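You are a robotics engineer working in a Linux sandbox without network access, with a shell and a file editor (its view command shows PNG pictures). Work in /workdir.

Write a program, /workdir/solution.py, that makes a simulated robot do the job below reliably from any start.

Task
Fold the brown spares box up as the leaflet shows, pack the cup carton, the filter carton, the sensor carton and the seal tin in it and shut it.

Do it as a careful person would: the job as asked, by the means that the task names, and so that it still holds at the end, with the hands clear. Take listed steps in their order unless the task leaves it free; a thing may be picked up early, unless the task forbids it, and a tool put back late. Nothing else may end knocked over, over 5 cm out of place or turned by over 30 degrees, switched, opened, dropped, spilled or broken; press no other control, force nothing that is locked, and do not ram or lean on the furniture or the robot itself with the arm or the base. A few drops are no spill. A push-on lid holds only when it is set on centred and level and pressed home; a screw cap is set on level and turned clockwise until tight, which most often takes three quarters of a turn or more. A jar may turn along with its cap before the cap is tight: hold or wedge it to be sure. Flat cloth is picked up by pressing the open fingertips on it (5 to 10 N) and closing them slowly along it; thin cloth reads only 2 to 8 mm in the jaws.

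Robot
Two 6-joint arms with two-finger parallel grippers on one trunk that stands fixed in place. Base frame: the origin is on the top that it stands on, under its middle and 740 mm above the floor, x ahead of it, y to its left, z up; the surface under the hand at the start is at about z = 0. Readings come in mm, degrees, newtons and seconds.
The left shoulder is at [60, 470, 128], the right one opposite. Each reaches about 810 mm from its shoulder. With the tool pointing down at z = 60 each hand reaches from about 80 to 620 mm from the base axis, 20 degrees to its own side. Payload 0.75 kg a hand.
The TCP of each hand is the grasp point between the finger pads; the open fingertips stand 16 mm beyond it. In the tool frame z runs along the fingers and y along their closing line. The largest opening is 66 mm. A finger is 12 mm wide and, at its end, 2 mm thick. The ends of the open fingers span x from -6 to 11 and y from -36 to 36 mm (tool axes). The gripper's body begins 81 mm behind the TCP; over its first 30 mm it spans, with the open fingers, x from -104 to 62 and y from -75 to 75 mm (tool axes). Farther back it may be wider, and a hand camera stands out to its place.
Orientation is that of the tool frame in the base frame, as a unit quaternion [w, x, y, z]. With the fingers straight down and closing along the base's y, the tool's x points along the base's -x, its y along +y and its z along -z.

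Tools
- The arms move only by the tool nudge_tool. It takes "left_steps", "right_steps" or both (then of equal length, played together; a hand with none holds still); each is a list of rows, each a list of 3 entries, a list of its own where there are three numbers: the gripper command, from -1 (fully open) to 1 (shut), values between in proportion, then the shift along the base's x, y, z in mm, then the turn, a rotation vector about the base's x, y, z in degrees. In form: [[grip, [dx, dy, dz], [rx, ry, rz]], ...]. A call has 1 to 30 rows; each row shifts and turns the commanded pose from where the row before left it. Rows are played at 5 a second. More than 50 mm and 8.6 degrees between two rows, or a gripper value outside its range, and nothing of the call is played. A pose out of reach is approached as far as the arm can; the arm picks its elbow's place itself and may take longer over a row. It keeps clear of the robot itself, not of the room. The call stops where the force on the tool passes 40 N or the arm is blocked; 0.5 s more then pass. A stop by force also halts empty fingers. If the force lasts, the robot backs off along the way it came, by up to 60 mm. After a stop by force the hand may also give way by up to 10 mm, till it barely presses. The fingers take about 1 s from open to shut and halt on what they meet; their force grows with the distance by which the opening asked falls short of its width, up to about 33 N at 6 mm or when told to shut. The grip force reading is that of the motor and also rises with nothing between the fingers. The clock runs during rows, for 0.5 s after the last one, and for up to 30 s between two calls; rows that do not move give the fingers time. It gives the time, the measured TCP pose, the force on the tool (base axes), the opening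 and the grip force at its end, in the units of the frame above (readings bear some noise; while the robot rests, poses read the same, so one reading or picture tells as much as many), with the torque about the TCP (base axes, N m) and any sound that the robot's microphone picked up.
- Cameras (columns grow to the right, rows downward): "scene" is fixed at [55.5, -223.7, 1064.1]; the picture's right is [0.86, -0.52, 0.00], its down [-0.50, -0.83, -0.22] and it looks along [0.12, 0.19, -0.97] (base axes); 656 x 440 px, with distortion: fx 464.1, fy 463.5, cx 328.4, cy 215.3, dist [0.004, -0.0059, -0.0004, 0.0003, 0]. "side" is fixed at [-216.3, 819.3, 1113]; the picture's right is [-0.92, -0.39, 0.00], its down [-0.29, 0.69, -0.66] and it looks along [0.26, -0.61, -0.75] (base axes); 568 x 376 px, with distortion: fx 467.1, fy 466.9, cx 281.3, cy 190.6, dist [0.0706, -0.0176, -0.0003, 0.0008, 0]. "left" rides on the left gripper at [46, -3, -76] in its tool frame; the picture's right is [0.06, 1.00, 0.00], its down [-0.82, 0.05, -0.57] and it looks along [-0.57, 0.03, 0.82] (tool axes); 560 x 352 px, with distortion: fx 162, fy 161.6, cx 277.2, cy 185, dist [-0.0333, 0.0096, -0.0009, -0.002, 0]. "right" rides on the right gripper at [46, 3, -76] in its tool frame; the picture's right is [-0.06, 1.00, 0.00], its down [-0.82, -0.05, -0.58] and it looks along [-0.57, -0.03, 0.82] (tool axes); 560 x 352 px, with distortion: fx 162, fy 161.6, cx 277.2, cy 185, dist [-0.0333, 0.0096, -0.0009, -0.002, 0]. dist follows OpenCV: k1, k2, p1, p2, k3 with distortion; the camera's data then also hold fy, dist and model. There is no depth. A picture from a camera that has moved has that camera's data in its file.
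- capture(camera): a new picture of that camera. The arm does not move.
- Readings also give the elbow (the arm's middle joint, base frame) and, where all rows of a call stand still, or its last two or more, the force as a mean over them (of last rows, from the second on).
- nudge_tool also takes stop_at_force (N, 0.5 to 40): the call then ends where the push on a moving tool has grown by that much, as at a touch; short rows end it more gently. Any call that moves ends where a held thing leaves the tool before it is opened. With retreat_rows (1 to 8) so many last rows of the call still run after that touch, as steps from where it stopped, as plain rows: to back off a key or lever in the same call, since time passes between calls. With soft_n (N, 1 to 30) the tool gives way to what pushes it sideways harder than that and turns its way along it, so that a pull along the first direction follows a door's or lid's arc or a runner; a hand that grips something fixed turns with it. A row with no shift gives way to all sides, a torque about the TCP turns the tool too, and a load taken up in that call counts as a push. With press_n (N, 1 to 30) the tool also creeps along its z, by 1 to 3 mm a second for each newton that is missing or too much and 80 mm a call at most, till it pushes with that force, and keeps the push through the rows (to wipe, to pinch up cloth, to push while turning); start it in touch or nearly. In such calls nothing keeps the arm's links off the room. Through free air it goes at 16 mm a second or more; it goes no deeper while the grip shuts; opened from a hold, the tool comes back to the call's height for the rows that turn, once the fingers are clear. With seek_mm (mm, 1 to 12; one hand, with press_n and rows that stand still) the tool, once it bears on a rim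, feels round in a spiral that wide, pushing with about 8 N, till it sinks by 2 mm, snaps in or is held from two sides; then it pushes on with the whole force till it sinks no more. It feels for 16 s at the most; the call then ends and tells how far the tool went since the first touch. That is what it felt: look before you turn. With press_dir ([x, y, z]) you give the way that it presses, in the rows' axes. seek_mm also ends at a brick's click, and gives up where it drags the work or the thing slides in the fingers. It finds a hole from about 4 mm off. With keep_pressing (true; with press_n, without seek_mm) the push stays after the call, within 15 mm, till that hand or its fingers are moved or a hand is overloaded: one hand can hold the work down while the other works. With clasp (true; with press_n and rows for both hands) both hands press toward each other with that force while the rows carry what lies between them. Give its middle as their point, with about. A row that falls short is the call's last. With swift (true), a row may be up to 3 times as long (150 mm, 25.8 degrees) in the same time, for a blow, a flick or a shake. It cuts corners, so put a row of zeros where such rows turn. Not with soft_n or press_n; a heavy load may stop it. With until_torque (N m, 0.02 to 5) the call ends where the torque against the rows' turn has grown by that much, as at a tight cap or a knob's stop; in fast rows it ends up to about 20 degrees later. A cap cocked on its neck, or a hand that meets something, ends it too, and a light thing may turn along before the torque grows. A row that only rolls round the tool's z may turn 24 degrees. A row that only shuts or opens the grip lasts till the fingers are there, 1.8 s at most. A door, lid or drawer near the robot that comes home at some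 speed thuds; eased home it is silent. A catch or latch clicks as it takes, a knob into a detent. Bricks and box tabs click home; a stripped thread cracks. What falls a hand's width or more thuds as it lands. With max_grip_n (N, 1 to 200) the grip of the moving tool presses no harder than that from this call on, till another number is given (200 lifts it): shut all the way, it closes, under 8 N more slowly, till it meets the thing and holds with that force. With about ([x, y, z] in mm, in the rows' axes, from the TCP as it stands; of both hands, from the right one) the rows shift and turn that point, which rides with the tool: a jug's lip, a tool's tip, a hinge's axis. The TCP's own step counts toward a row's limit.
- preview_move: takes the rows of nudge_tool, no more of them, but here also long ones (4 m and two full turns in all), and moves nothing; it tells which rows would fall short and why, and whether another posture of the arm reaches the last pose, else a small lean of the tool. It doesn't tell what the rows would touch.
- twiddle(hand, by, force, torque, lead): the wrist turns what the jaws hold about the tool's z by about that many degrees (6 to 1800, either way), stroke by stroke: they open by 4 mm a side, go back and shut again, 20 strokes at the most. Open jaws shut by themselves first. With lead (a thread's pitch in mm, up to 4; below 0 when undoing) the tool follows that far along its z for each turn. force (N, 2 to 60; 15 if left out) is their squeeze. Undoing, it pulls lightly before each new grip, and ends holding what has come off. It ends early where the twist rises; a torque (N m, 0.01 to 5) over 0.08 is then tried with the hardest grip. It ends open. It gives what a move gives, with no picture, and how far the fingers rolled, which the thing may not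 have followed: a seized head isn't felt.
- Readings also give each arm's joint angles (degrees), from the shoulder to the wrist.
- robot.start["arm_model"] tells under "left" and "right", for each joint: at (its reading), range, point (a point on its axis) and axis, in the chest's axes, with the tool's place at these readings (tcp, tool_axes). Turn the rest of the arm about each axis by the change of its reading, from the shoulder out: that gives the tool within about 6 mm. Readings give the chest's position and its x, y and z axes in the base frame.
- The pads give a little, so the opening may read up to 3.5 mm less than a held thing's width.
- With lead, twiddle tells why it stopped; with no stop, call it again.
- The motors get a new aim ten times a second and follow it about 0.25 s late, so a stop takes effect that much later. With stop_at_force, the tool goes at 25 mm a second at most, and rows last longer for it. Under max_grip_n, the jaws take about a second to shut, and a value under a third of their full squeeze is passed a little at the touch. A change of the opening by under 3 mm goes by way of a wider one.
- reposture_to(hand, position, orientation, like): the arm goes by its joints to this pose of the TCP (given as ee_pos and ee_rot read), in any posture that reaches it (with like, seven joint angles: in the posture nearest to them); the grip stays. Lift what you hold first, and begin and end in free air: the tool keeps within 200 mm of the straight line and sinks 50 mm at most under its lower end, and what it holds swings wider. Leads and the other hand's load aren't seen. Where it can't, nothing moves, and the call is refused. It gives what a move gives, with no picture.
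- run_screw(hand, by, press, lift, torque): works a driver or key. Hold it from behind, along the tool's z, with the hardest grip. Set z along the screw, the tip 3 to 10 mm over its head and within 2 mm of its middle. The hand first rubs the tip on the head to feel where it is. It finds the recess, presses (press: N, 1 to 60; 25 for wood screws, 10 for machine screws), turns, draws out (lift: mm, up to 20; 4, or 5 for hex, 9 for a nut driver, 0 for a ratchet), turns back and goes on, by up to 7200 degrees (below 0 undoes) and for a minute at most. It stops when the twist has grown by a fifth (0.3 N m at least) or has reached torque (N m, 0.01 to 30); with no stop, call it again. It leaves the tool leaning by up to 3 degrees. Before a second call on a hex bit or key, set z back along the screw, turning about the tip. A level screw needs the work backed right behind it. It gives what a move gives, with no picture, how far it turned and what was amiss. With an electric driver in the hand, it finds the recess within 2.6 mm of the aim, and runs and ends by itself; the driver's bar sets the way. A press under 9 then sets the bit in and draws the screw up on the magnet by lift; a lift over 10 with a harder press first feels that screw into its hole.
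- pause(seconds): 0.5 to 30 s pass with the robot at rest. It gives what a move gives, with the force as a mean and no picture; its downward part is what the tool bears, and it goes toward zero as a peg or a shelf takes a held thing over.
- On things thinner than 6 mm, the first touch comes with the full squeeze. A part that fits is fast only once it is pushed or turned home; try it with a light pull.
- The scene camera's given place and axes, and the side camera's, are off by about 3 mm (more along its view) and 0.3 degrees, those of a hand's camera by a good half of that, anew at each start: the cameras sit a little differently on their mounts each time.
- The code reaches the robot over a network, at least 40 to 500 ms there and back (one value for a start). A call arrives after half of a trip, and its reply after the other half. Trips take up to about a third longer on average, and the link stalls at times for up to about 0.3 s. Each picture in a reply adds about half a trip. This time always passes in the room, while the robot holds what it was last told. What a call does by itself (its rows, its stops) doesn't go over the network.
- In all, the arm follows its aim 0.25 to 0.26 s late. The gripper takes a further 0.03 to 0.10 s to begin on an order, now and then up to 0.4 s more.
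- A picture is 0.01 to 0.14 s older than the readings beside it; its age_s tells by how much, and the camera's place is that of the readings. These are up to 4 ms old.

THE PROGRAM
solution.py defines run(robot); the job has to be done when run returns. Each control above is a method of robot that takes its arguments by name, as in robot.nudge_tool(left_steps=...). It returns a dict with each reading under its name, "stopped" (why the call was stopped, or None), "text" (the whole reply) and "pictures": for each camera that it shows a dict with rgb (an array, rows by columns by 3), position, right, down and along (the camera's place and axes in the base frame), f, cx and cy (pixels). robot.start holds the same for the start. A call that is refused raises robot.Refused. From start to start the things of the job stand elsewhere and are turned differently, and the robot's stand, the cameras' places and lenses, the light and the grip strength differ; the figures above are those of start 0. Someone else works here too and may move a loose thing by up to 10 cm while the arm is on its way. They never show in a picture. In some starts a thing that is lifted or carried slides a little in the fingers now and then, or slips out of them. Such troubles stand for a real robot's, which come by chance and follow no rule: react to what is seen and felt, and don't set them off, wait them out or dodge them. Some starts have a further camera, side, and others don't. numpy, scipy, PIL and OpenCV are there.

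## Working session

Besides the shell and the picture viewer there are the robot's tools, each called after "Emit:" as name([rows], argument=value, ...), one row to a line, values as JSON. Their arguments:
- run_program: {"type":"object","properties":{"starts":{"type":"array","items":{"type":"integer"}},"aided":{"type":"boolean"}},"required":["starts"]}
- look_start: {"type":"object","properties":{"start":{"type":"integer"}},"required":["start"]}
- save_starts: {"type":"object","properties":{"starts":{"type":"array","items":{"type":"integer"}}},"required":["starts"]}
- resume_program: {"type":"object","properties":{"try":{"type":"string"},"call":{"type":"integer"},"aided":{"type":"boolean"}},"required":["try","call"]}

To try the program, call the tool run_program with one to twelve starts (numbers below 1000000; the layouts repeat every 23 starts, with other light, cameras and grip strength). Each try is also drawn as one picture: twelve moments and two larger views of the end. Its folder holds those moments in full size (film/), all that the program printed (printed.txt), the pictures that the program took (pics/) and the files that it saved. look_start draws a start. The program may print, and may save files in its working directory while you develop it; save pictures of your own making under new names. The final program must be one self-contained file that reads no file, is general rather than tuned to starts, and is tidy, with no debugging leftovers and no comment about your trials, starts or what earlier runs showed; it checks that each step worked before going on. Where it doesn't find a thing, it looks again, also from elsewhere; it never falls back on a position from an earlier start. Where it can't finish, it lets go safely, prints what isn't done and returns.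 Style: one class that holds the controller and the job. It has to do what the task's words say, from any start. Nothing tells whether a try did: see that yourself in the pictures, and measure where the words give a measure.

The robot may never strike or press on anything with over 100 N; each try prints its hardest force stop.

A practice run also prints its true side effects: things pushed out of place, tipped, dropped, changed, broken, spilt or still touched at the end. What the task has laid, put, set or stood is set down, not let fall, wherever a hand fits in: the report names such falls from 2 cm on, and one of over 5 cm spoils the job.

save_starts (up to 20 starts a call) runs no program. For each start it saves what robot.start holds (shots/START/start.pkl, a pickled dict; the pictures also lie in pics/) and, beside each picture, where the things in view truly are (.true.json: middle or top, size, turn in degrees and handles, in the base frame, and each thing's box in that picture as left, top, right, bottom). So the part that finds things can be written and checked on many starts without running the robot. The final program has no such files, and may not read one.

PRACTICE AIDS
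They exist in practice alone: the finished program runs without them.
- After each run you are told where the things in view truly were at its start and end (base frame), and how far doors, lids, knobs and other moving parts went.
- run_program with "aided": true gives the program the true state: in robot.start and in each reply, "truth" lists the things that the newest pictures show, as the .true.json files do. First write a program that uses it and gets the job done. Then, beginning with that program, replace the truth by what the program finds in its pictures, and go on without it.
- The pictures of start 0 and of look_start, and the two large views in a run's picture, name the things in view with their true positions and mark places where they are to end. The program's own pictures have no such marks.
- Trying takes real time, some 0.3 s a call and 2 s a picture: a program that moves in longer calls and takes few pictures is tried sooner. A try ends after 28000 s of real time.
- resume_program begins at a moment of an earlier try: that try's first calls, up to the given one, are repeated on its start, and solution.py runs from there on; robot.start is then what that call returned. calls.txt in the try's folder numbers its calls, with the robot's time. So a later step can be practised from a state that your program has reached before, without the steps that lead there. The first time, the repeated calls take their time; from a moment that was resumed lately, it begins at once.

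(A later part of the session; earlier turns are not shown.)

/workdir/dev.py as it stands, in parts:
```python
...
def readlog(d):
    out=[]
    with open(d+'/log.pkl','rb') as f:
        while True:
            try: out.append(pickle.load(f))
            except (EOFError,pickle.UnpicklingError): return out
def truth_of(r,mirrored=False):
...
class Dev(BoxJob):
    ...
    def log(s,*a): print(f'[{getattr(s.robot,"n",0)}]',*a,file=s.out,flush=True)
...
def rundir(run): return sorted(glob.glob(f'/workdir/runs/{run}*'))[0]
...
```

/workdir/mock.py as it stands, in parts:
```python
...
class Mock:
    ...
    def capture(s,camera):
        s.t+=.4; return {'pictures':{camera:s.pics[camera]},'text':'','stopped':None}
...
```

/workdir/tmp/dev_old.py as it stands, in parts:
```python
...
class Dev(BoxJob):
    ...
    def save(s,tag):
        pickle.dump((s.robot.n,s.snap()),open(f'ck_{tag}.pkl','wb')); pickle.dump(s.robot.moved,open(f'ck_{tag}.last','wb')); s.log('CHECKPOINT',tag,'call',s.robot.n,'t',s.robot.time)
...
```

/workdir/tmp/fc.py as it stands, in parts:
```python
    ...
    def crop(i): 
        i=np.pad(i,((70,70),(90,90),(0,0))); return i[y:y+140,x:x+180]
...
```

View /workdir/tmp/v.png

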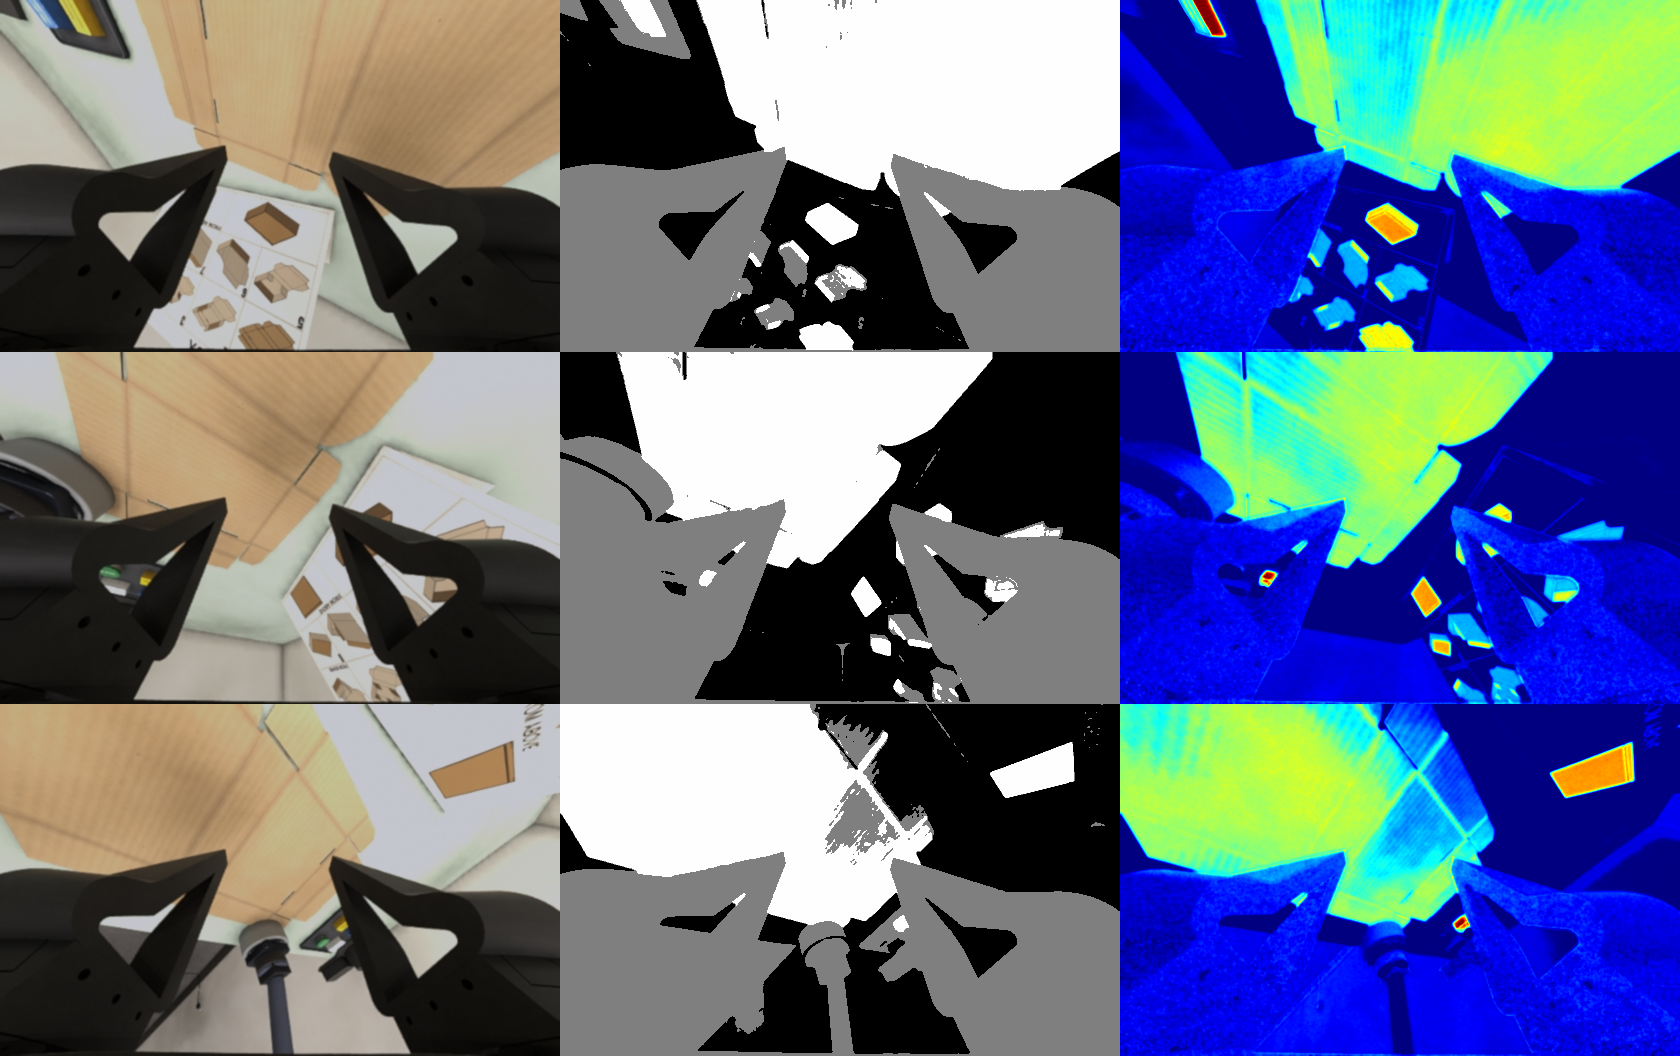

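```bash
cd /workdir && ls runs/071_start231/pics/*.png | sed 's/.*\///' | tr '\n' ' '; echo; sed -n 250,330p runs/071_start231/calls.txt | tr '\n' ';'; ls runs/071_start231/film
```

```text
000_left.png 000_right.png 000_scene.png 000_side.png 006_scene.png 007_side.png 011_left.png 015_left.png 018_left.png 021_scene.png 022_side.png 027_scene.png 028_side.png 029_scene.png 030_side.png 034_left.png 037_left.png 041_left.png 043_scene.png 044_side.png 049_scene.png 050_side.png 051_scene.png 052_side.png 056_left.png 059_left.png 063_left.png 065_scene.png 066_side.png 070_right.png 074_right.png 077_right.png 080_scene.png 081_side.png 098_scene.png 100_right.png 117_scene.png 119_right.png 133_scene.png 135_right.png 142_scene.png 144_left.png 154_scene.png 155_side.png 157_left.png 159_scene.png 161_left.png 170_scene.png 171_side.png 173_left.png 192_scene.png 194_right.png 201_scene.png 203_left.png 213_scene.png 214_side.png 216_left.png 218_scene.png 220_left.png 229_scene.png 230_side.png 232_left.png 234_scene.png 236_left.png 245_scene.png 247_left.png 263_scene.png 265_right.png 280_scene.png 282_right.png 293_scene.png 295_right.png 297_scene.png 299_left.png 306_scene.png 307_side.png 309_right.png 351_scene.png 352_side.png 353_scene.png 354_side.png 357_scene.png 359_right.png 361_scene.png 363_left.png 401_scene.png 402_side.png 403_scene.png 404_side.png 407_scene.png 409_right.png 411_scene.png 413_left.png 440_scene.png 441_side.png 442_scene.png 443_side.png 455_scene.png 457_right.png 460_scene.png 462_right.png 464_scene.png 466_left.png 505_scene.png 506_side.png 507_scene.png 508_side.png 511_scene.png 513_right.png 515_scene.png 517_left.png 
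250 465.5 s capture;251 467.1 s nudge_tool;252 468.9 s nudge_tool;253 475.3 s nudge_tool;254 481.9 s pause;255 486.3 s nudge_tool;256 489.4 s nudge_tool;257 490.7 s nudge_tool;258 493.1 s nudge_tool;259 495.8 s nudge_tool;260 495.9 s capture;261 497.1 s pause;262 497.2 s capture;263 500.7 s nudge_tool;264 500.8 s capture;265 502.0 s pause;266 502.1 s capture;267 503.6 s nudge_tool;268 505.6 s nudge_tool;269 507.4 s nudge_tool;270 509.4 s nudge_tool;271 513.2 s nudge_tool;272 515.9 s nudge_tool;273 515.9 s capture;274 516.1 s capture;275 517.2 s pause;276 517.3 s capture;277 519.8 s nudge_tool;278 521.0 s nudge_tool;279 522.3 s nudge_tool;280 524.0 s nudge_tool;281 525.6 s nudge_tool;282 527.8 s nudge_tool;283 529.3 s nudge_tool;284 530.2 s nudge_tool;285 531.5 s nudge_tool;286 532.7 s nudge_tool;287 533.7 s nudge_tool;288 534.7 s nudge_tool;289 536.4 s nudge_tool;290 538.1 s nudge_tool;291 538.9 s reposture_to;292 543.4 s nudge_tool;293 545.5 s nudge_tool;294 559.5 s nudge_tool;295 561.1 s nudge_tool;296 563.0 s nudge_tool;297 565.6 s nudge_tool;298 567.9 s nudge_tool;299 569.7 s nudge_tool;300 572.7 s nudge_tool;301 574.5 s nudge_tool;302 576.3 s nudge_tool;303 579.5 s nudge_tool;304 581.5 s nudge_tool;305 583.3 s nudge_tool;306 592.3 s nudge_tool;307 595.9 s nudge_tool;308 596.7 s reposture_to;309 597.7 s nudge_tool;310 599.6 s nudge_tool;311 600.8 s nudge_tool;312 601.6 s reposture_to;313 606.1 s nudge_tool;314 608.2 s nudge_tool;315 608.3 s capture;316 608.4 s capture;317 609.5 s capture;318 609.7 s capture;319 612.4 s nudge_tool;320 616.3 s nudge_tool;321 616.4 s capture;322 617.5 s pause;323 617.6 s capture;324 620.9 s nudge_tool;325 621.0 s capture;326 622.1 s pause;327 622.2 s capture;328 623.8 s nudge_tool;329 626.0 s nudge_tool;330 626.8 s nudge_tool;00_0s.png
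01_76s.png
02_149s.png
03_293s.png
04_373s.png
05_501s.png
06_610s.png
07_714s.png
08_775s.png
09_821s.png
10_913s.png
11_1005s.png
```

```bash
cd /workdir && python3 - <<'E'
from PIL import Image
d='runs/071_start231/pics/'
fs=['295_right','309_right','359_right','363_left','409_right','413_left']
ims=[Image.open(d+f+'.png') for f in fs]
w,h=ims[0].size
im=Image.new('RGB',(w*3,h*3))
for i,x in enumerate(ims): im.paste(x,((i%3)*w,(i//3)*h))
for i,f in enumerate(['293_scene','351_scene','401_scene']):
    im.paste(Image.open(d+f+'.png').crop((200,110,410,242)).resize((w,h),Image.BICUBIC),(i*w,2*h))
im.save('tmp/v.png')
E
```

```text
(no output)
```

View /workdir/tmp/v.png

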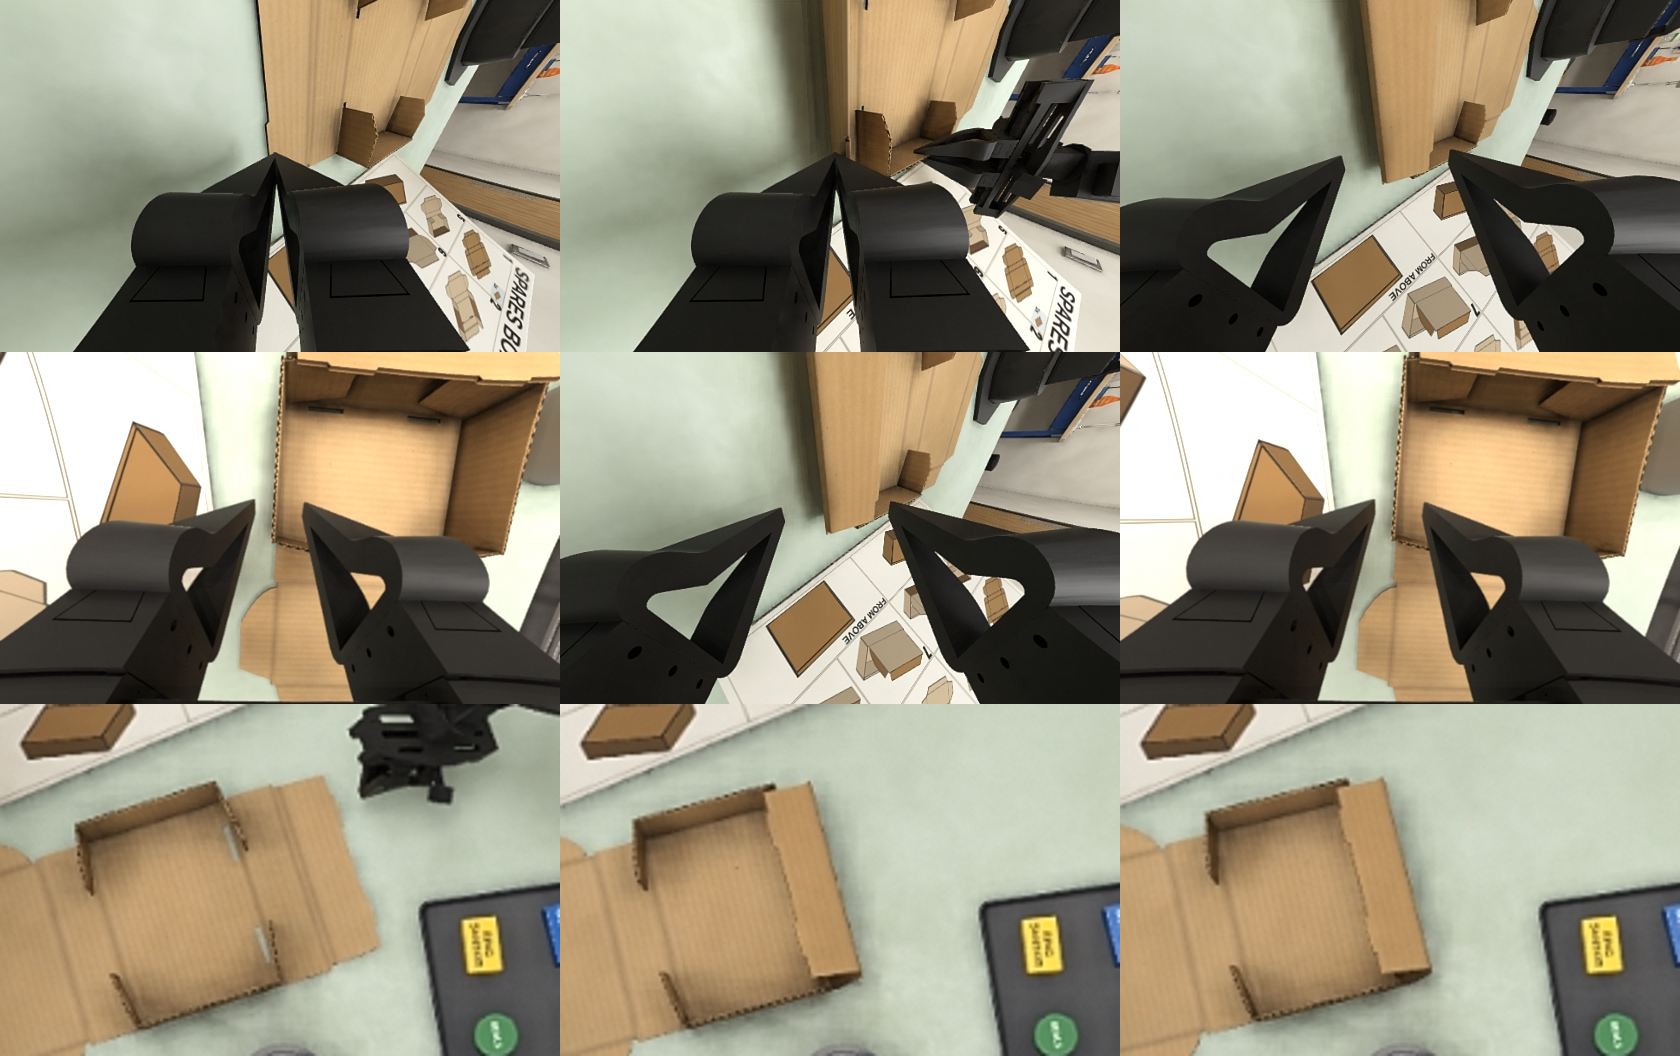

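```bash
cd /workdir && python3 - <<'E'
import sys; sys.path.insert(0,'/workdir')
from dev import *
L=readlog(rundir('072_start231'))
t0=0
for i in range(276,308):
    e=L[i]; r=e[2]
    t=truth_of(r)
    print(i,e[0],r.get('time_s'),e[4][1:3],'w',r.get('right_grip_width'),np.array(r.get('right_ee_pos',[0])),np.array(r.get('right_contact_force',[0])),[t.get(k) for k in ('front','rim','inner')],r.get('sound') or '')
E
python3 show.py 2>&1 | head -3; cat src/b_arm.py | sed -n 95,243p
```

```text
276 pause 520.2 [('look', 4), ('capture', 2)] w 0.0 [274.2 -37.2  63.9] [-0.1 -2.3 -8.8] [44.7, 9.4, 8.4] 
277 capture None [('look', 4), ('capture', 3)] w None [0] [0] [44.8, 9.3, 8.4] 
278 nudge_tool 521.9 [('move', 4)] w 0.0 [267.5 -23.4  78.8] [ 0.1 -2.8 -9.7] [56.9, 7.4, 6.5] 
279 nudge_tool 523.1 [('move', 4)] w 19.5 [264.6 -14.2  85.5] [ -7.6 -13.8  -1.6] [70.9, 6.5, 5.6] 
280 nudge_tool 524.3 [('move', 4)] w 49.5 [262.2  -2.8  85.6] [ -6.5 -13.7   1. ] [86.8, 6.1, 5.2] 
281 nudge_tool 526.0 [('move', 4)] w 63.8 [256.7  20.6  70. ] [ -5.  -16.6   3.4] [90.7, 34.0, 13.2] 
282 nudge_tool 528.1 [('move', 4)] w 56.9 [250.8  38.7  48.3] [-2.2 -9.6  4.9] [90.0, 76.1, 11.5] 
283 nudge_tool 530.2 [('move', 4)] w 48.1 [248.   42.   37.2] [ -5.4 -14.7   2.5] [90.5, 98.2, 15.7] 
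284 nudge_tool 531.7 [('move', 4)] w 44.6 [249.6  36.3  31.7] [ -8.9 -12.5   2.6] [90.4, 98.3, 37.3] 
285 nudge_tool 532.9 [('move', 4)] w 34.8 [251.8  34.2  28.8] [ -8.6 -14.    2.7] [90.3, 98.1, 56.0] 
286 nudge_tool 534.1 [('move', 4)] w 26.9 [251.4  37.1  29.5] [-10. -16.   1.] [89.5, 97.3, 60.4] 
287 nudge_tool 535.1 [('relax', 3)] w 26.3 [251.4  38.2  29.7] [ 3.2 12.1  1.4] [89.2, 97.1, 59.5] 
288 nudge_tool 536.1 [('release', 2), ('relax', 3)] w 26.2 [251.3  38.2  29.8] [ 3.2 10.3  0.7] [89.0, 97.0, 59.2] 
289 nudge_tool 537.8 [('release', 4), ('move', 4)] w 25.8 [251.4  36.6  28.4] [3.  7.7 0.2] [88.6, 95.2, 60.3] 
290 nudge_tool 539.0 [('release', 5), ('move', 4)] w 25.6 [251.4  36.5  28.5] [2.8 7.7 0. ] [88.6, 95.4, 60.3] 
291 nudge_tool 540.0 [('withdraw', 2), ('travel', 38)] w 27.3 [251.6  36.5  28.5] [-0.8 -1.   0.3] [88.5, 95.5, 58.3] 
292 nudge_tool 543.6 [('withdraw', 2), ('travel', 38)] w 27.6 [251.5  36.6  28.7] [ 0.7  0.3 -0.3] [88.5, 95.9, 57.5] 
293 nudge_tool 544.4 [('withdraw', 2), ('travel', 38)] w 27.3 [251.6  36.7  28.7] [ 0.5 -0.2  1.2] [88.5, 95.9, 57.4] 
294 nudge_tool 545.8 [('withdraw', 2), ('travel', 38)] w 24.7 [251.9  36.6  28.8] [-0.6 -0.4 -0.4] [88.7, 96.4, 61.0] 
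295 nudge_tool 547.7 [('lock_front', 7), ('move', 4)] w 27.4 [251.5  36.6  17. ] [ -3.6 -10.3  11. ] [88.7, 96.4, 61.8] 
296 nudge_tool 552.1 [('lock_front', 8), ('move', 4)] w 8.5 [254.3  27.5  18.3] [ 2.3  7.4 -5.1] [90.0, 70.2, 109.9] 
297 nudge_tool 553.7 [('lock_front', 18), ('move', 4)] w 8.9 [254.9  27.1  18.2] [ 6.3 17.7 -3.1] [90.0, 70.4, 109.7] 
298 nudge_tool 555.5 [('lock_front', 19), ('move', 4)] w 8.9 [255.1  26.3  17.3] [ 0.7  3.2 19.6] [89.9, 72.3, 107.8] 
299 nudge_tool 558.2 [('lock_front', 17), ('move', 4)] w 14.6 [251.7  30.2  33.7] [-1.4 -0.6 -8.3] [89.7, 69.9, 108.4] 
300 nudge_tool 560.0 [('lock_front', 18), ('move', 4)] w 9.2 [254.3  27.9  34.7] [ 4.3 15.  -0.5] [90.0, 70.4, 109.7] 
301 nudge_tool 561.8 [('lock_front', 19), ('move', 4)] w 8.8 [254.6  27.7  31.6] [ 2.3  9.9 17.5] [89.6, 80.5, 99.9] 
302 nudge_tool 566.0 [('lock_front', 21), ('move', 4)] w 3.7 [253.5  27.8  73.2] [ 3.3  7.6 -3.7] [89.5, 80.4, 98.6] 
303 nudge_tool 569.6 [('lock_front', 22), ('move', 4)] w 3.7 [254.   28.   75.7] [-1.9 -4.8 -7.1] [89.4, 83.0, 96.1] 
304 nudge_tool 571.2 [('move', 4)] w 66.1 [260.6   2.2  97.1] [ 7.6 20.6 -0.3] [89.4, 83.0, 96.1] 
305 capture None [('look', 3), ('capture', 3)] w None [0] [0] [89.4, 83.0, 96.1] 
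306 pause 572.5 [('look', 4), ('capture', 2)] w 66.1 [260.9   1.1  96.8] [ 7.1 18.4 -0.3] [89.4, 83.0, 96.1] 
307 capture None [('look', 4), ('capture', 3)] w None [0] [0] [89.4, 83.0, 96.1] 
Traceback (most recent call last):
  File "/workdir/show.py", line 3, in <module>
    d=rundir(sys.argv[1]); L=readlog(d); f=first_of(d); a,b=int(sys.argv[2]),int(sys.argv[3]); fin=int(sys.argv[4]) if len(sys.argv)>4 else 0

    def reposture(self, hand, q):
        """Goes to these joint readings by the joints; afterwards the commanded pose is known exactly."""
        flip = MIRROR if self.mirrored else np.eye(3)
        position, rotation = self.chain(hand, q)[:2]
        quaternion = np.roll(Rotation.from_matrix(flip @ rotation @ flip).as_quat(), 1)
        self.read(self.robot.reposture_to(hand=self.real(hand), position=(flip @ position).tolist(),
                                          orientation=quaternion.tolist(),
                                          like=np.insert(np.degrees(q), 2, 0.0).tolist()))
        self.order[hand] = q.copy()
        self.adrift.discard(hand)
        self.goal[hand] = self.joints[hand].copy()
        self.way[hand] = np.zeros(6)

    def friction(self, hand, q, way):
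        """By how much each joint's command has to lead it to keep it moving this way."""
        lag = self.lag[hand].copy()
        lag[:, 1] -= np.array([0.3, 2.45]) * self.moments(hand, q)[0]
        return np.radians(lag[0] * (1 + way) / 2 + lag[1] * (1 - way) / 2)

    def at_ease(self, hand):
        """The command under which an arm stays where it is and pushes on nothing."""
        return self.joints[hand] + self.friction(hand, self.joints[hand], np.zeros(6))

    def yielding(self, hand, q, push):
        """By how much each joint's command has to lead it for the fingertips to push with this force."""
        position, rotation, points, axes = self.chain(hand, q)
        torque = np.cross(axes, position + rotation @ TIP - points) @ push / 1000.0
        return torque / STIFFNESS

    def row_for(self, hand, q, opening, push):
        """The robot's rows for one entry of a track, with each joint's command leading it by its friction and by the push."""
        flip = MIRROR if self.mirrored else np.eye(3)
        lead = self.yielding(hand, q, push)
        change = np.degrees(q + lead - self.goal[hand] - self.lead[hand])
        self.way[hand] = np.clip(self.way[hand] + change / 0.06, -1.0, 1.0)
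        order = q + lead + self.friction(hand, q, self.way[hand])
        before, after = self.chain(hand, self.order[hand]), self.chain(hand, order)
        shift, twist = flip @ (after[0] - before[0]), turn_of(flip @ after[1] @ before[1].T @ flip)
        parts = int(max(np.linalg.norm(shift) / 49.0, np.linalg.norm(twist) / 8.5)) + 1
        self.goal[hand], self.lead[hand], self.order[hand], self.grip[hand] = q, lead, order, opening
        return [[float(np.clip(1.0 - 2.0 * opening / OPENING, -1.0, 1.0)), (shift / parts).tolist(), (twist / parts).tolist()]] * parts

    def play(self, tracks, free=False, again=4, **options):
        """Plays tracks of (joint readings, opening, push); moves through free air teach the joints' friction.
        A stop leaves the arms adrift: their commanded poses are then known only roughly."""
        before_all = dict(self.joints)
        rows, entries = {hand: [] for hand in tracks}, []
        for index in range(max(map(len, tracks.values()))):
            new = {hand: self.row_for(hand, *track[min(index, len(track) - 1)]) for hand, track in tracks.items()}
            count = max(map(len, new.values()))
            for hand, mine in new.items():
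                rows[hand] += mine + [[mine[0][0], [0.0] * 3, [0.0] * 3]] * (count - len(mine))
            entries += [index] * count
        for first in range(0, len(entries), 30):
            reply = self.robot.nudge_tool(**{self.real(hand) + "_steps": mine[first:first + 30] for hand, mine in rows.items()}, **options)
            self.read(reply)
            if reply["stopped"] or "out of reach" in reply["text"]:
                for hand in HANDS if reply["stopped"] else tracks:
                    self.order[hand] = self.at_ease(hand)
                    self.adrift.add(hand)
                if not again or "left the tool" not in str(reply["stopped"]):
                    self.goal, self.pushing = dict(self.joints), {hand: np.zeros(3) for hand in HANDS}
                    raise Trouble(reply["stopped"] or "a pose was out of reach")
                row = re.search(r"row (\d+)", reply["stopped"])
                done = entries[min(first + (int(row[1]) if row else 30), len(entries)) - 1]
                rest = {hand: [(self.goal[hand], self.grip[hand], self.pushing[hand])] for hand in HANDS}
                rest.update({hand: track[min(done, len(track) - 1):] for hand, track in tracks.items()})
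                rest = {hand: rest[hand] for hand in HANDS if len(entries) > 1 or f"({self.real(hand)} hand)" not in reply["stopped"]}
                return self.play(rest, False, again - 1, **options)
        for hand in set(tracks) - self.adrift if free else ():
            short = np.degrees(self.goal[hand] - self.joints[hand])
            moved = np.degrees(np.abs(self.joints[hand] - before_all[hand])) > 0.1
            for row, way in enumerate((1, -1)):
                self.lag[hand][row] += 0.6 * np.clip(short, -0.6, 0.6) * (self.way[hand] == way) * (moved | (short * way > 0))

    # ------------------------------------------------------------------ moves

    def box_pose(self, state=None):
        x, y, yaw = (self.state if state is None else state)[SLOT["box"]]
        return np.array([x, y, 0.0]), about(2, np.radians(yaw))

    def place(self, point, rotation, finger=0, opening=0.0):
        """Pose of the TCP that brings a fingertip (+1, -1; 0 for the middle) to a point of the box frame."""
        origin, yaw = self.box_pose()
        return origin + yaw @ (point - rotation @ (TIP + [0.0, finger * opening / 2, 0.0])), yaw @ rotation

    def fingertip(self, hand, finger=0):
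        """Where a fingertip is, in the box frame."""
        origin, yaw = self.box_pose()
        position, rotation = self.tool(hand)
        return yaw.T @ (position + rotation @ (TIP + [0.0, finger * self.width[hand] / 2, 0.0]) - origin)

    def here(self, hand, opening):
        """The stop at which a hand stands."""
        return Stop(self.fingertip(hand), self.box_pose()[1].T @ self.tool(hand, self.goal[hand])[1], 0, opening)

    def wait(self, seconds):
        self.read(self.robot.pause(seconds=seconds))

    def relax(self, hand):
        """Takes all push off an arm where it stands."""
        self.goal[hand], self.lead[hand], self.way[hand], self.pushing[hand] = self.joints[hand], np.zeros(6), np.zeros(6), np.zeros(3)
        self.play({hand: [(self.goal[hand], self.grip[hand], self.pushing[hand])] * 2})

    def track(self, hand, stops, step=12.0):
        """Rows through stops of (pose, opening, push in the base frame), in straight lines of the fingertips."""
        q, opening, push = self.goal[hand], self.grip[hand], self.pushing[hand]
        position, rotation = self.tool(hand, q)
        rows = []
        for (new_position, new_rotation), new_opening, new_push in stops:
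            tip, new_tip = position + rotation @ TIP, new_position + new_rotation @ TIP
            swing = turn_of(new_rotation @ rotation.T)
            count = int(max(np.linalg.norm(new_tip - tip) / step, np.linalg.norm(swing) / min(6.5, step / 2),
                            abs(new_opening - opening) / 14.0, np.linalg.norm(new_push - push) / 2.5)) + 1
            for share in np.arange(1, count + 1) / count:
                now = turn(swing * share) @ rotation
                q = np.clip(self.solve(hand, tip + (new_tip - tip) * share - now @ TIP, now, q), *ENDS.T)
                rows.append((q, opening + (new_opening - opening) * share, push + (new_push - push) * share))
            position, rotation, opening, push = new_position, new_rotation, new_opening, new_push
        self.pushing[hand] = push
        return rows

    def move(self, hand, stops, step=12.0, free=False, **options):
        """Goes through stops of (point, rotation, finger, opening, push), all in the box frame."""
        yaw = self.box_pose()[1]
        stops = [(self.place(*stop[:4]), stop.opening, yaw @ stop.push) for stop in stops]
        self.play({hand: self.track(hand, stops, step)}, free, **options)

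    def move_both(self, left, right, step=12.0):
        """Takes each hand to a stop, both in the same time."""
        yaw = self.box_pose()[1]
        tracks = {hand: self.track(hand, [(self.place(*stop[:4]), stop.opening, yaw @ stop.push)], step)
                  for hand, stop in zip(HANDS, (left, right))}
        count = max(map(len, tracks.values()))
        self.play({hand: [track[index * len(track) // count] for index in range(count)] for hand, track in tracks.items()})

    def swing(self, hand, start, end):
        """Joint readings for the rows that take the joints straight from one posture to another."""
        poses = [self.chain(hand, start + (end - start) * share) for share in np.linspace(0.0, 1.0, 13)]
        count = int(12 * max(max(np.linalg.norm(b[0] - a[0]) / 30.0, np.linalg.norm(turn_of(b[1] @ a[1].T)) / 6.5)
                             for a, b in zip(poses, poses[1:]))) + 1
        return [start + (end - start) * share for share in np.arange(1, count + 1) / count]
```

```bash
cd /workdir && cat > tmp/lk.py <<'E'
import sys; sys.path.insert(0,'/workdir')
from dev import *
for d in sorted(glob.glob('runs/*')):
    if int(d[5:8])<int(sys.argv[1]) or not os.path.exists(d+'/log.pkl'): continue
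    L=readlog(d); out=[]
    for i,e in enumerate(L):
        if any(w[0]=='lock_front' for w in e[4]) and e[0]=='nudge_tool':
            r=e[2]; t=truth_of(r); ln=[w[1] for w in e[4] if w[0]=='lock_front'][0]
            m=e[3]['mirrored']; h='left' if m else 'right'
            if ln in (8,19,22) or 'click' in r['text']: out.append(f"{ln}:w{r[h+'_grip_width']:.1f} r{t.get('rim',0):.0f}/{t.get('inner',0):.0f}"+(f" F{r[h+'_contact_force'][2]:.0f} g{r[h+'_grasp_force']:.0f}" if ln==19 else '')+'*'*r['text'].count('click'))
    if out: print(d[5:8],d[14:],' | '.join(out))
E
python3 tmp/lk.py 64
```

```text
067 197 8:w8.5 r71/109 | 19:w8.5 r72/108 F19 g22 | 19:w8.8 r80/100 F21 g20** | 22:w4.9 r80/98
067 198 8:w8.4 r79/101 | 19:w8.4 r80/100 F20 g23** | 22:w4.0 r80/99
067 199 8:w8.9 r71/109 | 19:w8.6 r74/106 F21 g18 | 19:w8.9 r81/100 F14 g10** | 22:w3.8 r83/96
067 200 8:w8.2 r71/109 | 19:w8.2 r75/106 F18 g21 | 19:w8.5 r81/100 F19 g16** | 22:w3.3 r86/93
067 201 8:w8.6 r72/108 | 19:w9.0 r73/107 F19 g14 | 19:w8.7 r80/100 F19 g17** | 22:w3.2 r82/97
067 202 8:w8.4 r71/109 | 19:w8.9 r80/100 F20 g16** | 22:w4.8 r80/99
067 203 8:w8.4 r71/109 | 19:w8.8 r73/107 F18 g11 | 19:w9.2 r81/100 F17 g10** | 22:w3.9 r88/92
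067 204 8:w8.3 r72/109 | 19:w8.7 r81/100 F19 g11** | 22:w3.0 r84/95
067 205 8:w12.9 r70/104 | 19:w8.7 r77/104 F14 g10 | 19:w9.0 r82/99 F14 g10** | 22:w3.8 r82/97
067 206 8:w14.0 r72/102 | 19:w8.9 r81/100 F19 g12** | 22:w3.4 r81/98
067 207 8:w8.4 r76/104 | 19:w8.8 r79/101 F20 g13 | 18:w8.9 r80/100** | 19:w8.9 r80/100 F23 g16 | 22:w5.0 r81/98
067 208 8:w8.4 r72/109 | 19:w8.5 r76/104 F22 g12 | 19:w8.6 r80/100 F19 g19** | 22:w3.8 r80/99
070 189 8:w9.1 r72/108 | 19:w9.1 r80/100 F18 g13** | 22:w3.6 r80/98
070 213 8:w8.7 r72/108 | 19:w8.8 r80/100 F16 g11** | 22:w3.4 r80/99
070 221 8:w8.4 r72/108 | 19:w8.8 r80/100 F18 g11** | 22:w3.1 r88/91
070 222 8:w8.7 r71/109 | 19:w8.7 r73/108 F19 g17 | 19:w8.6 r81/100 F23 g16** | 22:w3.5 r89/90
070 223 8:w8.7 r80/100 | 19:w8.7 r80/100 F19 g13** | 22:w3.2 r80/98
070 224 8:w8.2 r72/108 | 19:w8.2 r75/105 F22 g21 | 19:w8.7 r80/100 F14 g14** | 22:w4.3 r82/97
070 225 8:w8.4 r71/110 | 19:w8.7 r74/107 F23 g11 | 19:w8.7 r81/100 F22 g14** | 22:w3.6 r81/98
070 226 8:w8.2 r72/108 | 19:w8.2 r74/107 F20 g22 | 19:w9.2 r81/100 F17 g17** | 22:w4.3 r80/98
070 307 8:w8.7 r71/109 | 19:w8.9 r77/104 F20 g11 | 19:w8.7 r80/100 F20 g14** | 22:w3.4 r86/93
070 309 8:w8.6 r71/109 | 19:w8.9 r73/108 F20 g12 | 19:w9.1 r80/100 F24 g15** | 22:w3.7 r81/98
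070 310 8:w8.3 r80/101 | 19:w8.9 r80/100 F13 g12** | 22:w3.5 r82/97
070 316 8:w8.8 r71/109 | 19:w9.2 r80/101 F19 g11 | 18:w8.7 r80/100** | 19:w8.8 r80/100 F22 g19 | 22:w4.6 r80/99
072 230 8:w8.4 r71/110 | 19:w8.4 r73/108 F22 g19 | 19:w8.7 r81/100 F17 g12** | 22:w3.7 r89/90
072 231 8:w8.5 r70/110 | 19:w8.9 r72/108 F20 g12 | 19:w8.8 r80/100 F18 g12** | 22:w3.7 r83/96
```

```bash
cd /workdir && cat > solution.py <<'E'
import numpy as np
def run(robot):
    def show(tag,r):
        t={x['name'].replace('brown spares box','').strip() or 'box':x for x in r.get('truth',[])}
        print(tag,r.get('time_s'),'pos',r.get('right_ee_pos'),'rot',r.get('right_ee_rot'),'w',r.get('right_grip_width'),'g',r.get('right_grasp_force'),'F',r.get('right_contact_force'))
        print({k:v.get('now') for k,v in t.items() if 'now' in v}, t.get('box',{}).get('centre'),t.get('box',{}).get('yaw'),t.get('box',{}).get('tilt'))
    show('start',robot.start)
    print(robot.start['text'][:600])
    for c in ('scene','right','side'):
        r=robot.capture(camera=c); show(c,r)
E
```

```text
(no output)
```

Emit:
resume_program(try="071_start231", call=299, aided=true)

```text
start 231: the program ran to its end; ended at 570 s after 3 calls; force stops 0; side effects: sb box is still touched; sb box front is still touched; sb box inner is still touched; picture: runs/073_start231/film.png
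truly, at the start (base frame, mm): brown spares box middle [163.0, 87.0, 2.0], turned 0.0 degrees; cup carton middle [127.0, -287.0, 15.0], turned -174.0 degrees; brown spares box inside top [163.0, 88.0, 3.0], turned 0.0 degrees; filter carton middle [40.0, -291.0, 14.0], turned 177.0 degrees; sensor carton middle [124.0, -202.0, 14.0], turned 179.0 degrees; seal tin middle [37.0, -204.0, 14.0], turned -178.0 degrees; brown spares box right lid wing middle [273.0, 276.0, 2.0], turned to 0.0 degrees (shut 90.0, open 0.0); brown spares box lid flap middle [163.0, 359.0, 2.0], turned to 0.0 degrees (shut 90.0, open 0.0); brown spares box lid middle [163.0, 273.0, 2.0], turned to 0.0 degrees (shut 90.0, open 0.0); brown spares box right back ear middle [283.0, 182.0, 2.0], turned to 0.0 degrees (shut 90.0, open 0.0); spares tray middle [82.0, -245.0, 6.0], turned -178.0 degrees; leaflet middle [471.0, 80.0, 133.0], turned -73.0 degrees; brown spares box back wall middle [163.0, 182.0, 2.0], turned to -0.0 degrees (shut 90.0, open 0.0); brown spares box left lid wing middle [53.0, 276.0, 2.0], turned to 0.0 degrees (shut 90.0, open 0.0); brown spares box right side middle [284.0, 87.0, 2.0], turned to 0.0 degrees (shut 90.0, open 0.0)
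truly, at the end (base frame, mm): brown spares box middle [197.0, 83.0, 2.0], turned 8.0 degrees; cup carton middle [127.0, -287.0, 15.0], turned -174.0 degrees; brown spares box inside top [197.0, 84.0, 3.0], turned 8.0 degrees; filter carton middle [40.0, -291.0, 14.0], turned 177.0 degrees; sensor carton middle [124.0, -202.0, 14.0], turned 179.0 degrees; seal tin middle [37.0, -204.0, 14.0], turned -178.0 degrees; brown spares box front wall middle [208.0, 12.0, 26.0], turned to 90.3 degrees (shut 90.0, open 0.0); brown spares box inner wall middle [207.0, 18.0, 28.0], turned to 111.0 degrees (shut 90.0, open 0.0); brown spares box wall top middle [207.0, 15.0, 51.0], turned to 69.1 degrees (shut 90.0, open 0.0); brown spares box right side middle [293.0, 97.0, 26.0], turned to 88.3 degrees (shut 90.0, open 0.0); brown spares box right back ear middle [256.0, 165.0, 26.0], turned to 80.2 degrees (shut 90.0, open 0.0); brown spares box left side middle [101.0, 68.0, 26.0], turned to 88.3 degrees (shut 90.0, open 0.0); brown spares box back wall middle [183.0, 177.0, 2.0], turned to 0.0 degrees (shut 90.0, open 0.0); brown spares box left back ear middle [117.0, 144.0, 26.0], turned to 80.7 degrees (shut 90.0, open 0.0); leaflet middle [471.0, 80.0, 133.0], turned -73.0 degrees; brown spares box lid middle [170.0, 267.0, 2.0], turned to 0.0 degrees (shut 90.0, open 0.0)
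truly, parts that move: brown spares box right lid wing turns from 90 (shut) to 0 (open) degrees: 0 at the start, 0 to 0.5 on the way, 0.4 at the end; brown spares box lid flap turns from 90 (shut) to 0 (open) degrees: 0 at the start, 0 to 0.3 on the way, 0.3 at the end; brown spares box lid turns from 90 (shut) to 0 (open) degrees: 0 at the start, 0 to 0.5 on the way, 0 at the end; brown spares box right back ear turns from 90 (shut) to 0 (open) degrees: 0 at the start, -18.7 to 138.5 on the way, 80.2 at the end; brown spares box back wall turns from 90 (shut) to 0 (open) degrees: -0 at the start, -1.6 to 0.7 on the way, 0 at the end; brown spares box left lid wing turns from 90 (shut) to 0 (open) degrees: 0 at the start, 0 to 0.2 on the way, 0.2 at the end; brown spares box right side turns from 90 (shut) to 0 (open) degrees: 0 at the start, 0 to 142.9 on the way, 88.3 at the end; brown spares box left back ear turns from 90 (shut) to 0 (open) degrees: 0 at the start, -18.9 to 139 on the way, 80.7 at the end
start 569.7 pos [257.3, 29.6, 17.3] rot [0.015, -0.089, 0.996, -0.008] w 8.6 g 16.3 F [2.5, 4.7, 5.7]
{'right front ear': 89.8, 'front wall': 90.3, 'inner wall': 111.0, 'wall top': 69.0, 'right side': 88.3, 'left front ear': 89.8, 'right back ear': 80.2, 'left side': 88.3, 'back wall': 0.1, 'left back ear': 80.7} [197.0, 83.0, 2.0] 8.0 0
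time_s: 569.7
left_ee_pos: [273.5, 195.7, 295.0]
left_ee_rot: [0.022, -0.335, 0.941, -0.053]
left_contact_force: [-2.0, 2.1, -1.2]
left_torque: [-0.1, -0.01, 0.03]
left_grip_width: 20.0
left_grasp_force: 0.1
left_joint angles: [52.4, -5.4, 0.0, 83.6, -0.4, 95.2, 91.4]
left_elbow: [79.0, 442.7, 433.9]
right_ee_pos: [257.3, 29.6, 17.3]
right_ee_rot: [0.015, -0.089, 0.996, -0.008]
right_contact_force: [2.5, 4.7, 5.7]
right_torque: [-0.12, 0.06, -0.01]
right_grip_width: 8.6
right_grasp_force: 16.3
right_joint angles: [69.2, 43.6, 0.0, 63.2, -2.0, 73.3, 59.5]
right_elbow: [149.3, -236.5, 303.8]
rig
scene None pos None rot None w None g None F None
{'right front ear': 89.8, 'front wall': 90.3, 'inner wall': 111.0, 'wall top': 69.0, 'right side': 88.3, 'right back ear': 80.2, 'left side': 88.3, 'back wall': 0.1, 'left back ear': 80.7} [197.0, 83.0, 2.0] 8.0 0
right None pos None rot None w None g None F None
{'right front ear': 89.8, 'front wall': 90.3, 'inner wall': 111.0, 'wall top': 69.1, 'right side': 88.3, 'right back ear': 80.2, 'left side': 88.3, 'back wall': 0.1, 'left back ear': 80.7} [197.0, 83.0, 2.0] 8.0 0
side None pos None rot None w None g None F None
{'front wall': 90.3, 'inner wall': 111.0, 'wall top': 69.1, 'right side': 88.3, 'right back ear': 80.2, 'left side': 88.3, 'back wall': 0.1, 'left back ear': 80.7, 'lid': 0.0} [197.0, 83.0, 2.0] 8.0 0
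```

Emit:
resume_program(try="071_start231", call=293, aided=true)

```text
start 231: the program ran to its end; ended at 546 s after 3 calls; force stops 0; side effects: sb box is still touched; sb box inner is still touched; picture: runs/074_start231/film.png
truly, at the start (base frame, mm): brown spares box middle [163.0, 87.0, 2.0], turned 0.0 degrees; cup carton middle [127.0, -287.0, 15.0], turned -174.0 degrees; brown spares box inside top [163.0, 88.0, 3.0], turned 0.0 degrees; filter carton middle [40.0, -291.0, 14.0], turned 177.0 degrees; sensor carton middle [124.0, -202.0, 14.0], turned 179.0 degrees; seal tin middle [37.0, -204.0, 14.0], turned -178.0 degrees; brown spares box right lid wing middle [273.0, 276.0, 2.0], turned to 0.0 degrees (shut 90.0, open 0.0); brown spares box lid flap middle [163.0, 359.0, 2.0], turned to 0.0 degrees (shut 90.0, open 0.0); brown spares box lid middle [163.0, 273.0, 2.0], turned to 0.0 degrees (shut 90.0, open 0.0); brown spares box right back ear middle [283.0, 182.0, 2.0], turned to 0.0 degrees (shut 90.0, open 0.0); spares tray middle [82.0, -245.0, 6.0], turned -178.0 degrees; leaflet middle [471.0, 80.0, 133.0], turned -73.0 degrees; brown spares box back wall middle [163.0, 182.0, 2.0], turned to -0.0 degrees (shut 90.0, open 0.0); brown spares box left lid wing middle [53.0, 276.0, 2.0], turned to 0.0 degrees (shut 90.0, open 0.0); brown spares box right side middle [284.0, 87.0, 2.0], turned to 0.0 degrees (shut 90.0, open 0.0)
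truly, at the end (base frame, mm): brown spares box middle [195.0, 95.0, 2.0], turned 9.0 degrees; cup carton middle [127.0, -287.0, 15.0], turned -174.0 degrees; brown spares box inside top [195.0, 97.0, 3.0], turned 9.0 degrees; filter carton middle [40.0, -291.0, 14.0], turned 177.0 degrees; sensor carton middle [124.0, -202.0, 14.0], turned 179.0 degrees; seal tin middle [37.0, -204.0, 14.0], turned -178.0 degrees; brown spares box inner wall middle [204.0, 37.0, 29.0], turned to 89.6 degrees (shut 90.0, open 0.0); brown spares box front wall middle [206.0, 24.0, 26.0], turned to 88.4 degrees (shut 90.0, open 0.0); brown spares box wall top middle [205.0, 27.0, 51.0], turned to 73.3 degrees (shut 90.0, open 0.0); brown spares box right side middle [291.0, 110.0, 26.0], turned to 88.0 degrees (shut 90.0, open 0.0); brown spares box right back ear middle [254.0, 178.0, 26.0], turned to 80.4 degrees (shut 90.0, open 0.0); brown spares box left side middle [99.0, 81.0, 26.0], turned to 88.0 degrees (shut 90.0, open 0.0); brown spares box back wall middle [180.0, 190.0, 2.0], turned to 0.0 degrees (shut 90.0, open 0.0); brown spares box left back ear middle [114.0, 156.0, 26.0], turned to 80.8 degrees (shut 90.0, open 0.0); leaflet middle [471.0, 80.0, 133.0], turned -73.0 degrees; brown spares box lid middle [167.0, 279.0, 2.0], turned to -0.0 degrees (shut 90.0, open 0.0)
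truly, parts that move: brown spares box right lid wing turns from 90 (shut) to 0 (open) degrees: 0 at the start, 0 to 0.5 on the way, 0.4 at the end; brown spares box lid flap turns from 90 (shut) to 0 (open) degrees: 0 at the start, 0 to 0.3 on the way, 0.3 at the end; brown spares box lid turns from 90 (shut) to 0 (open) degrees: 0 at the start, 0 to 0.5 on the way, -0 at the end; brown spares box right back ear turns from 90 (shut) to 0 (open) degrees: 0 at the start, -18.7 to 138.5 on the way, 80.4 at the end; brown spares box back wall turns from 90 (shut) to 0 (open) degrees: -0 at the start, -1.6 to 0.6 on the way, 0 at the end; brown spares box left lid wing turns from 90 (shut) to 0 (open) degrees: 0 at the start, 0 to 0.2 on the way, 0.2 at the end; brown spares box right side turns from 90 (shut) to 0 (open) degrees: 0 at the start, 0 to 142.9 on the way, 88 at the end; brown spares box left back ear turns from 90 (shut) to 0 (open) degrees: 0 at the start, -18.9 to 139 on the way, 80.8 at the end
start 545.5 pos [253.6, 46.6, 17.1] rot [0.019, -0.09, 0.996, -0.001] w 29.2 g 0.1 F [4.6, 5.1, 17.8]
{'right front ear': 89.5, 'front wall': 88.4, 'inner wall': 89.6, 'wall top': 73.3, 'right side': 88.0, 'left front ear': 89.5, 'right back ear': 80.4, 'left side': 88.0, 'back wall': 0.0, 'left back ear': 80.8} [195.0, 95.0, 2.0] 9.0 0
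time_s: 545.5
left_ee_pos: [273.3, 196.8, 294.4]
left_ee_rot: [0.021, -0.336, 0.94, -0.054]
left_contact_force: [-5.7, 7.9, -8.1]
left_torque: [-0.31, -0.12, 0.03]
left_grip_width: 20.0
left_grasp_force: 0.1
left_joint angles: [52.2, -5.6, 0.0, 84.0, -0.3, 95.0, 91.5]
left_elbow: [78.0, 443.7, 433.9]
right_ee_pos: [253.6, 46.6, 17.1]
right_ee_rot: [0.019, -0.09, 0.996, -0.001]
right_contact_force: [4.6, 5.1, 17.8]
right_torque: [-0.01, 0.27, 0.06]
right_grip_width: 29.2
right_grasp_force: 0.1
right_joint angles: [70.2, 46.3, 0.0, 58.2, -2.1, 74.6, 60.5]
right_elbow: [147.3, -227.5, 291.8]
righ
scene None pos None rot None w None g None F None
{'right front ear': 89.5, 'front wall': 88.4, 'inner wall': 89.6, 'wall top': 73.3, 'right side': 88.0, 'right back ear': 80.4, 'left side': 88.0, 'back wall': 0.0, 'left back ear': 80.8} [195.0, 95.0, 2.0] 9.0 0
right None pos None rot None w None g None F None
{'right front ear': 89.5, 'inner wall': 89.6, 'front wall': 88.4, 'wall top': 73.3, 'right side': 88.0, 'right back ear': 80.4, 'left side': 88.0, 'back wall': 0.0, 'left back ear': 80.8} [195.0, 95.0, 2.0] 9.0 0
side None pos None rot None w None g None F None
{'inner wall': 89.6, 'front wall': 88.4, 'wall top': 73.3, 'right side': 88.0, 'right back ear': 80.4, 'left side': 88.0, 'back wall': 0.0, 'left back ear': 80.8, 'lid': -0.0} [195.0, 95.0, 2.0] 9.0 0
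```

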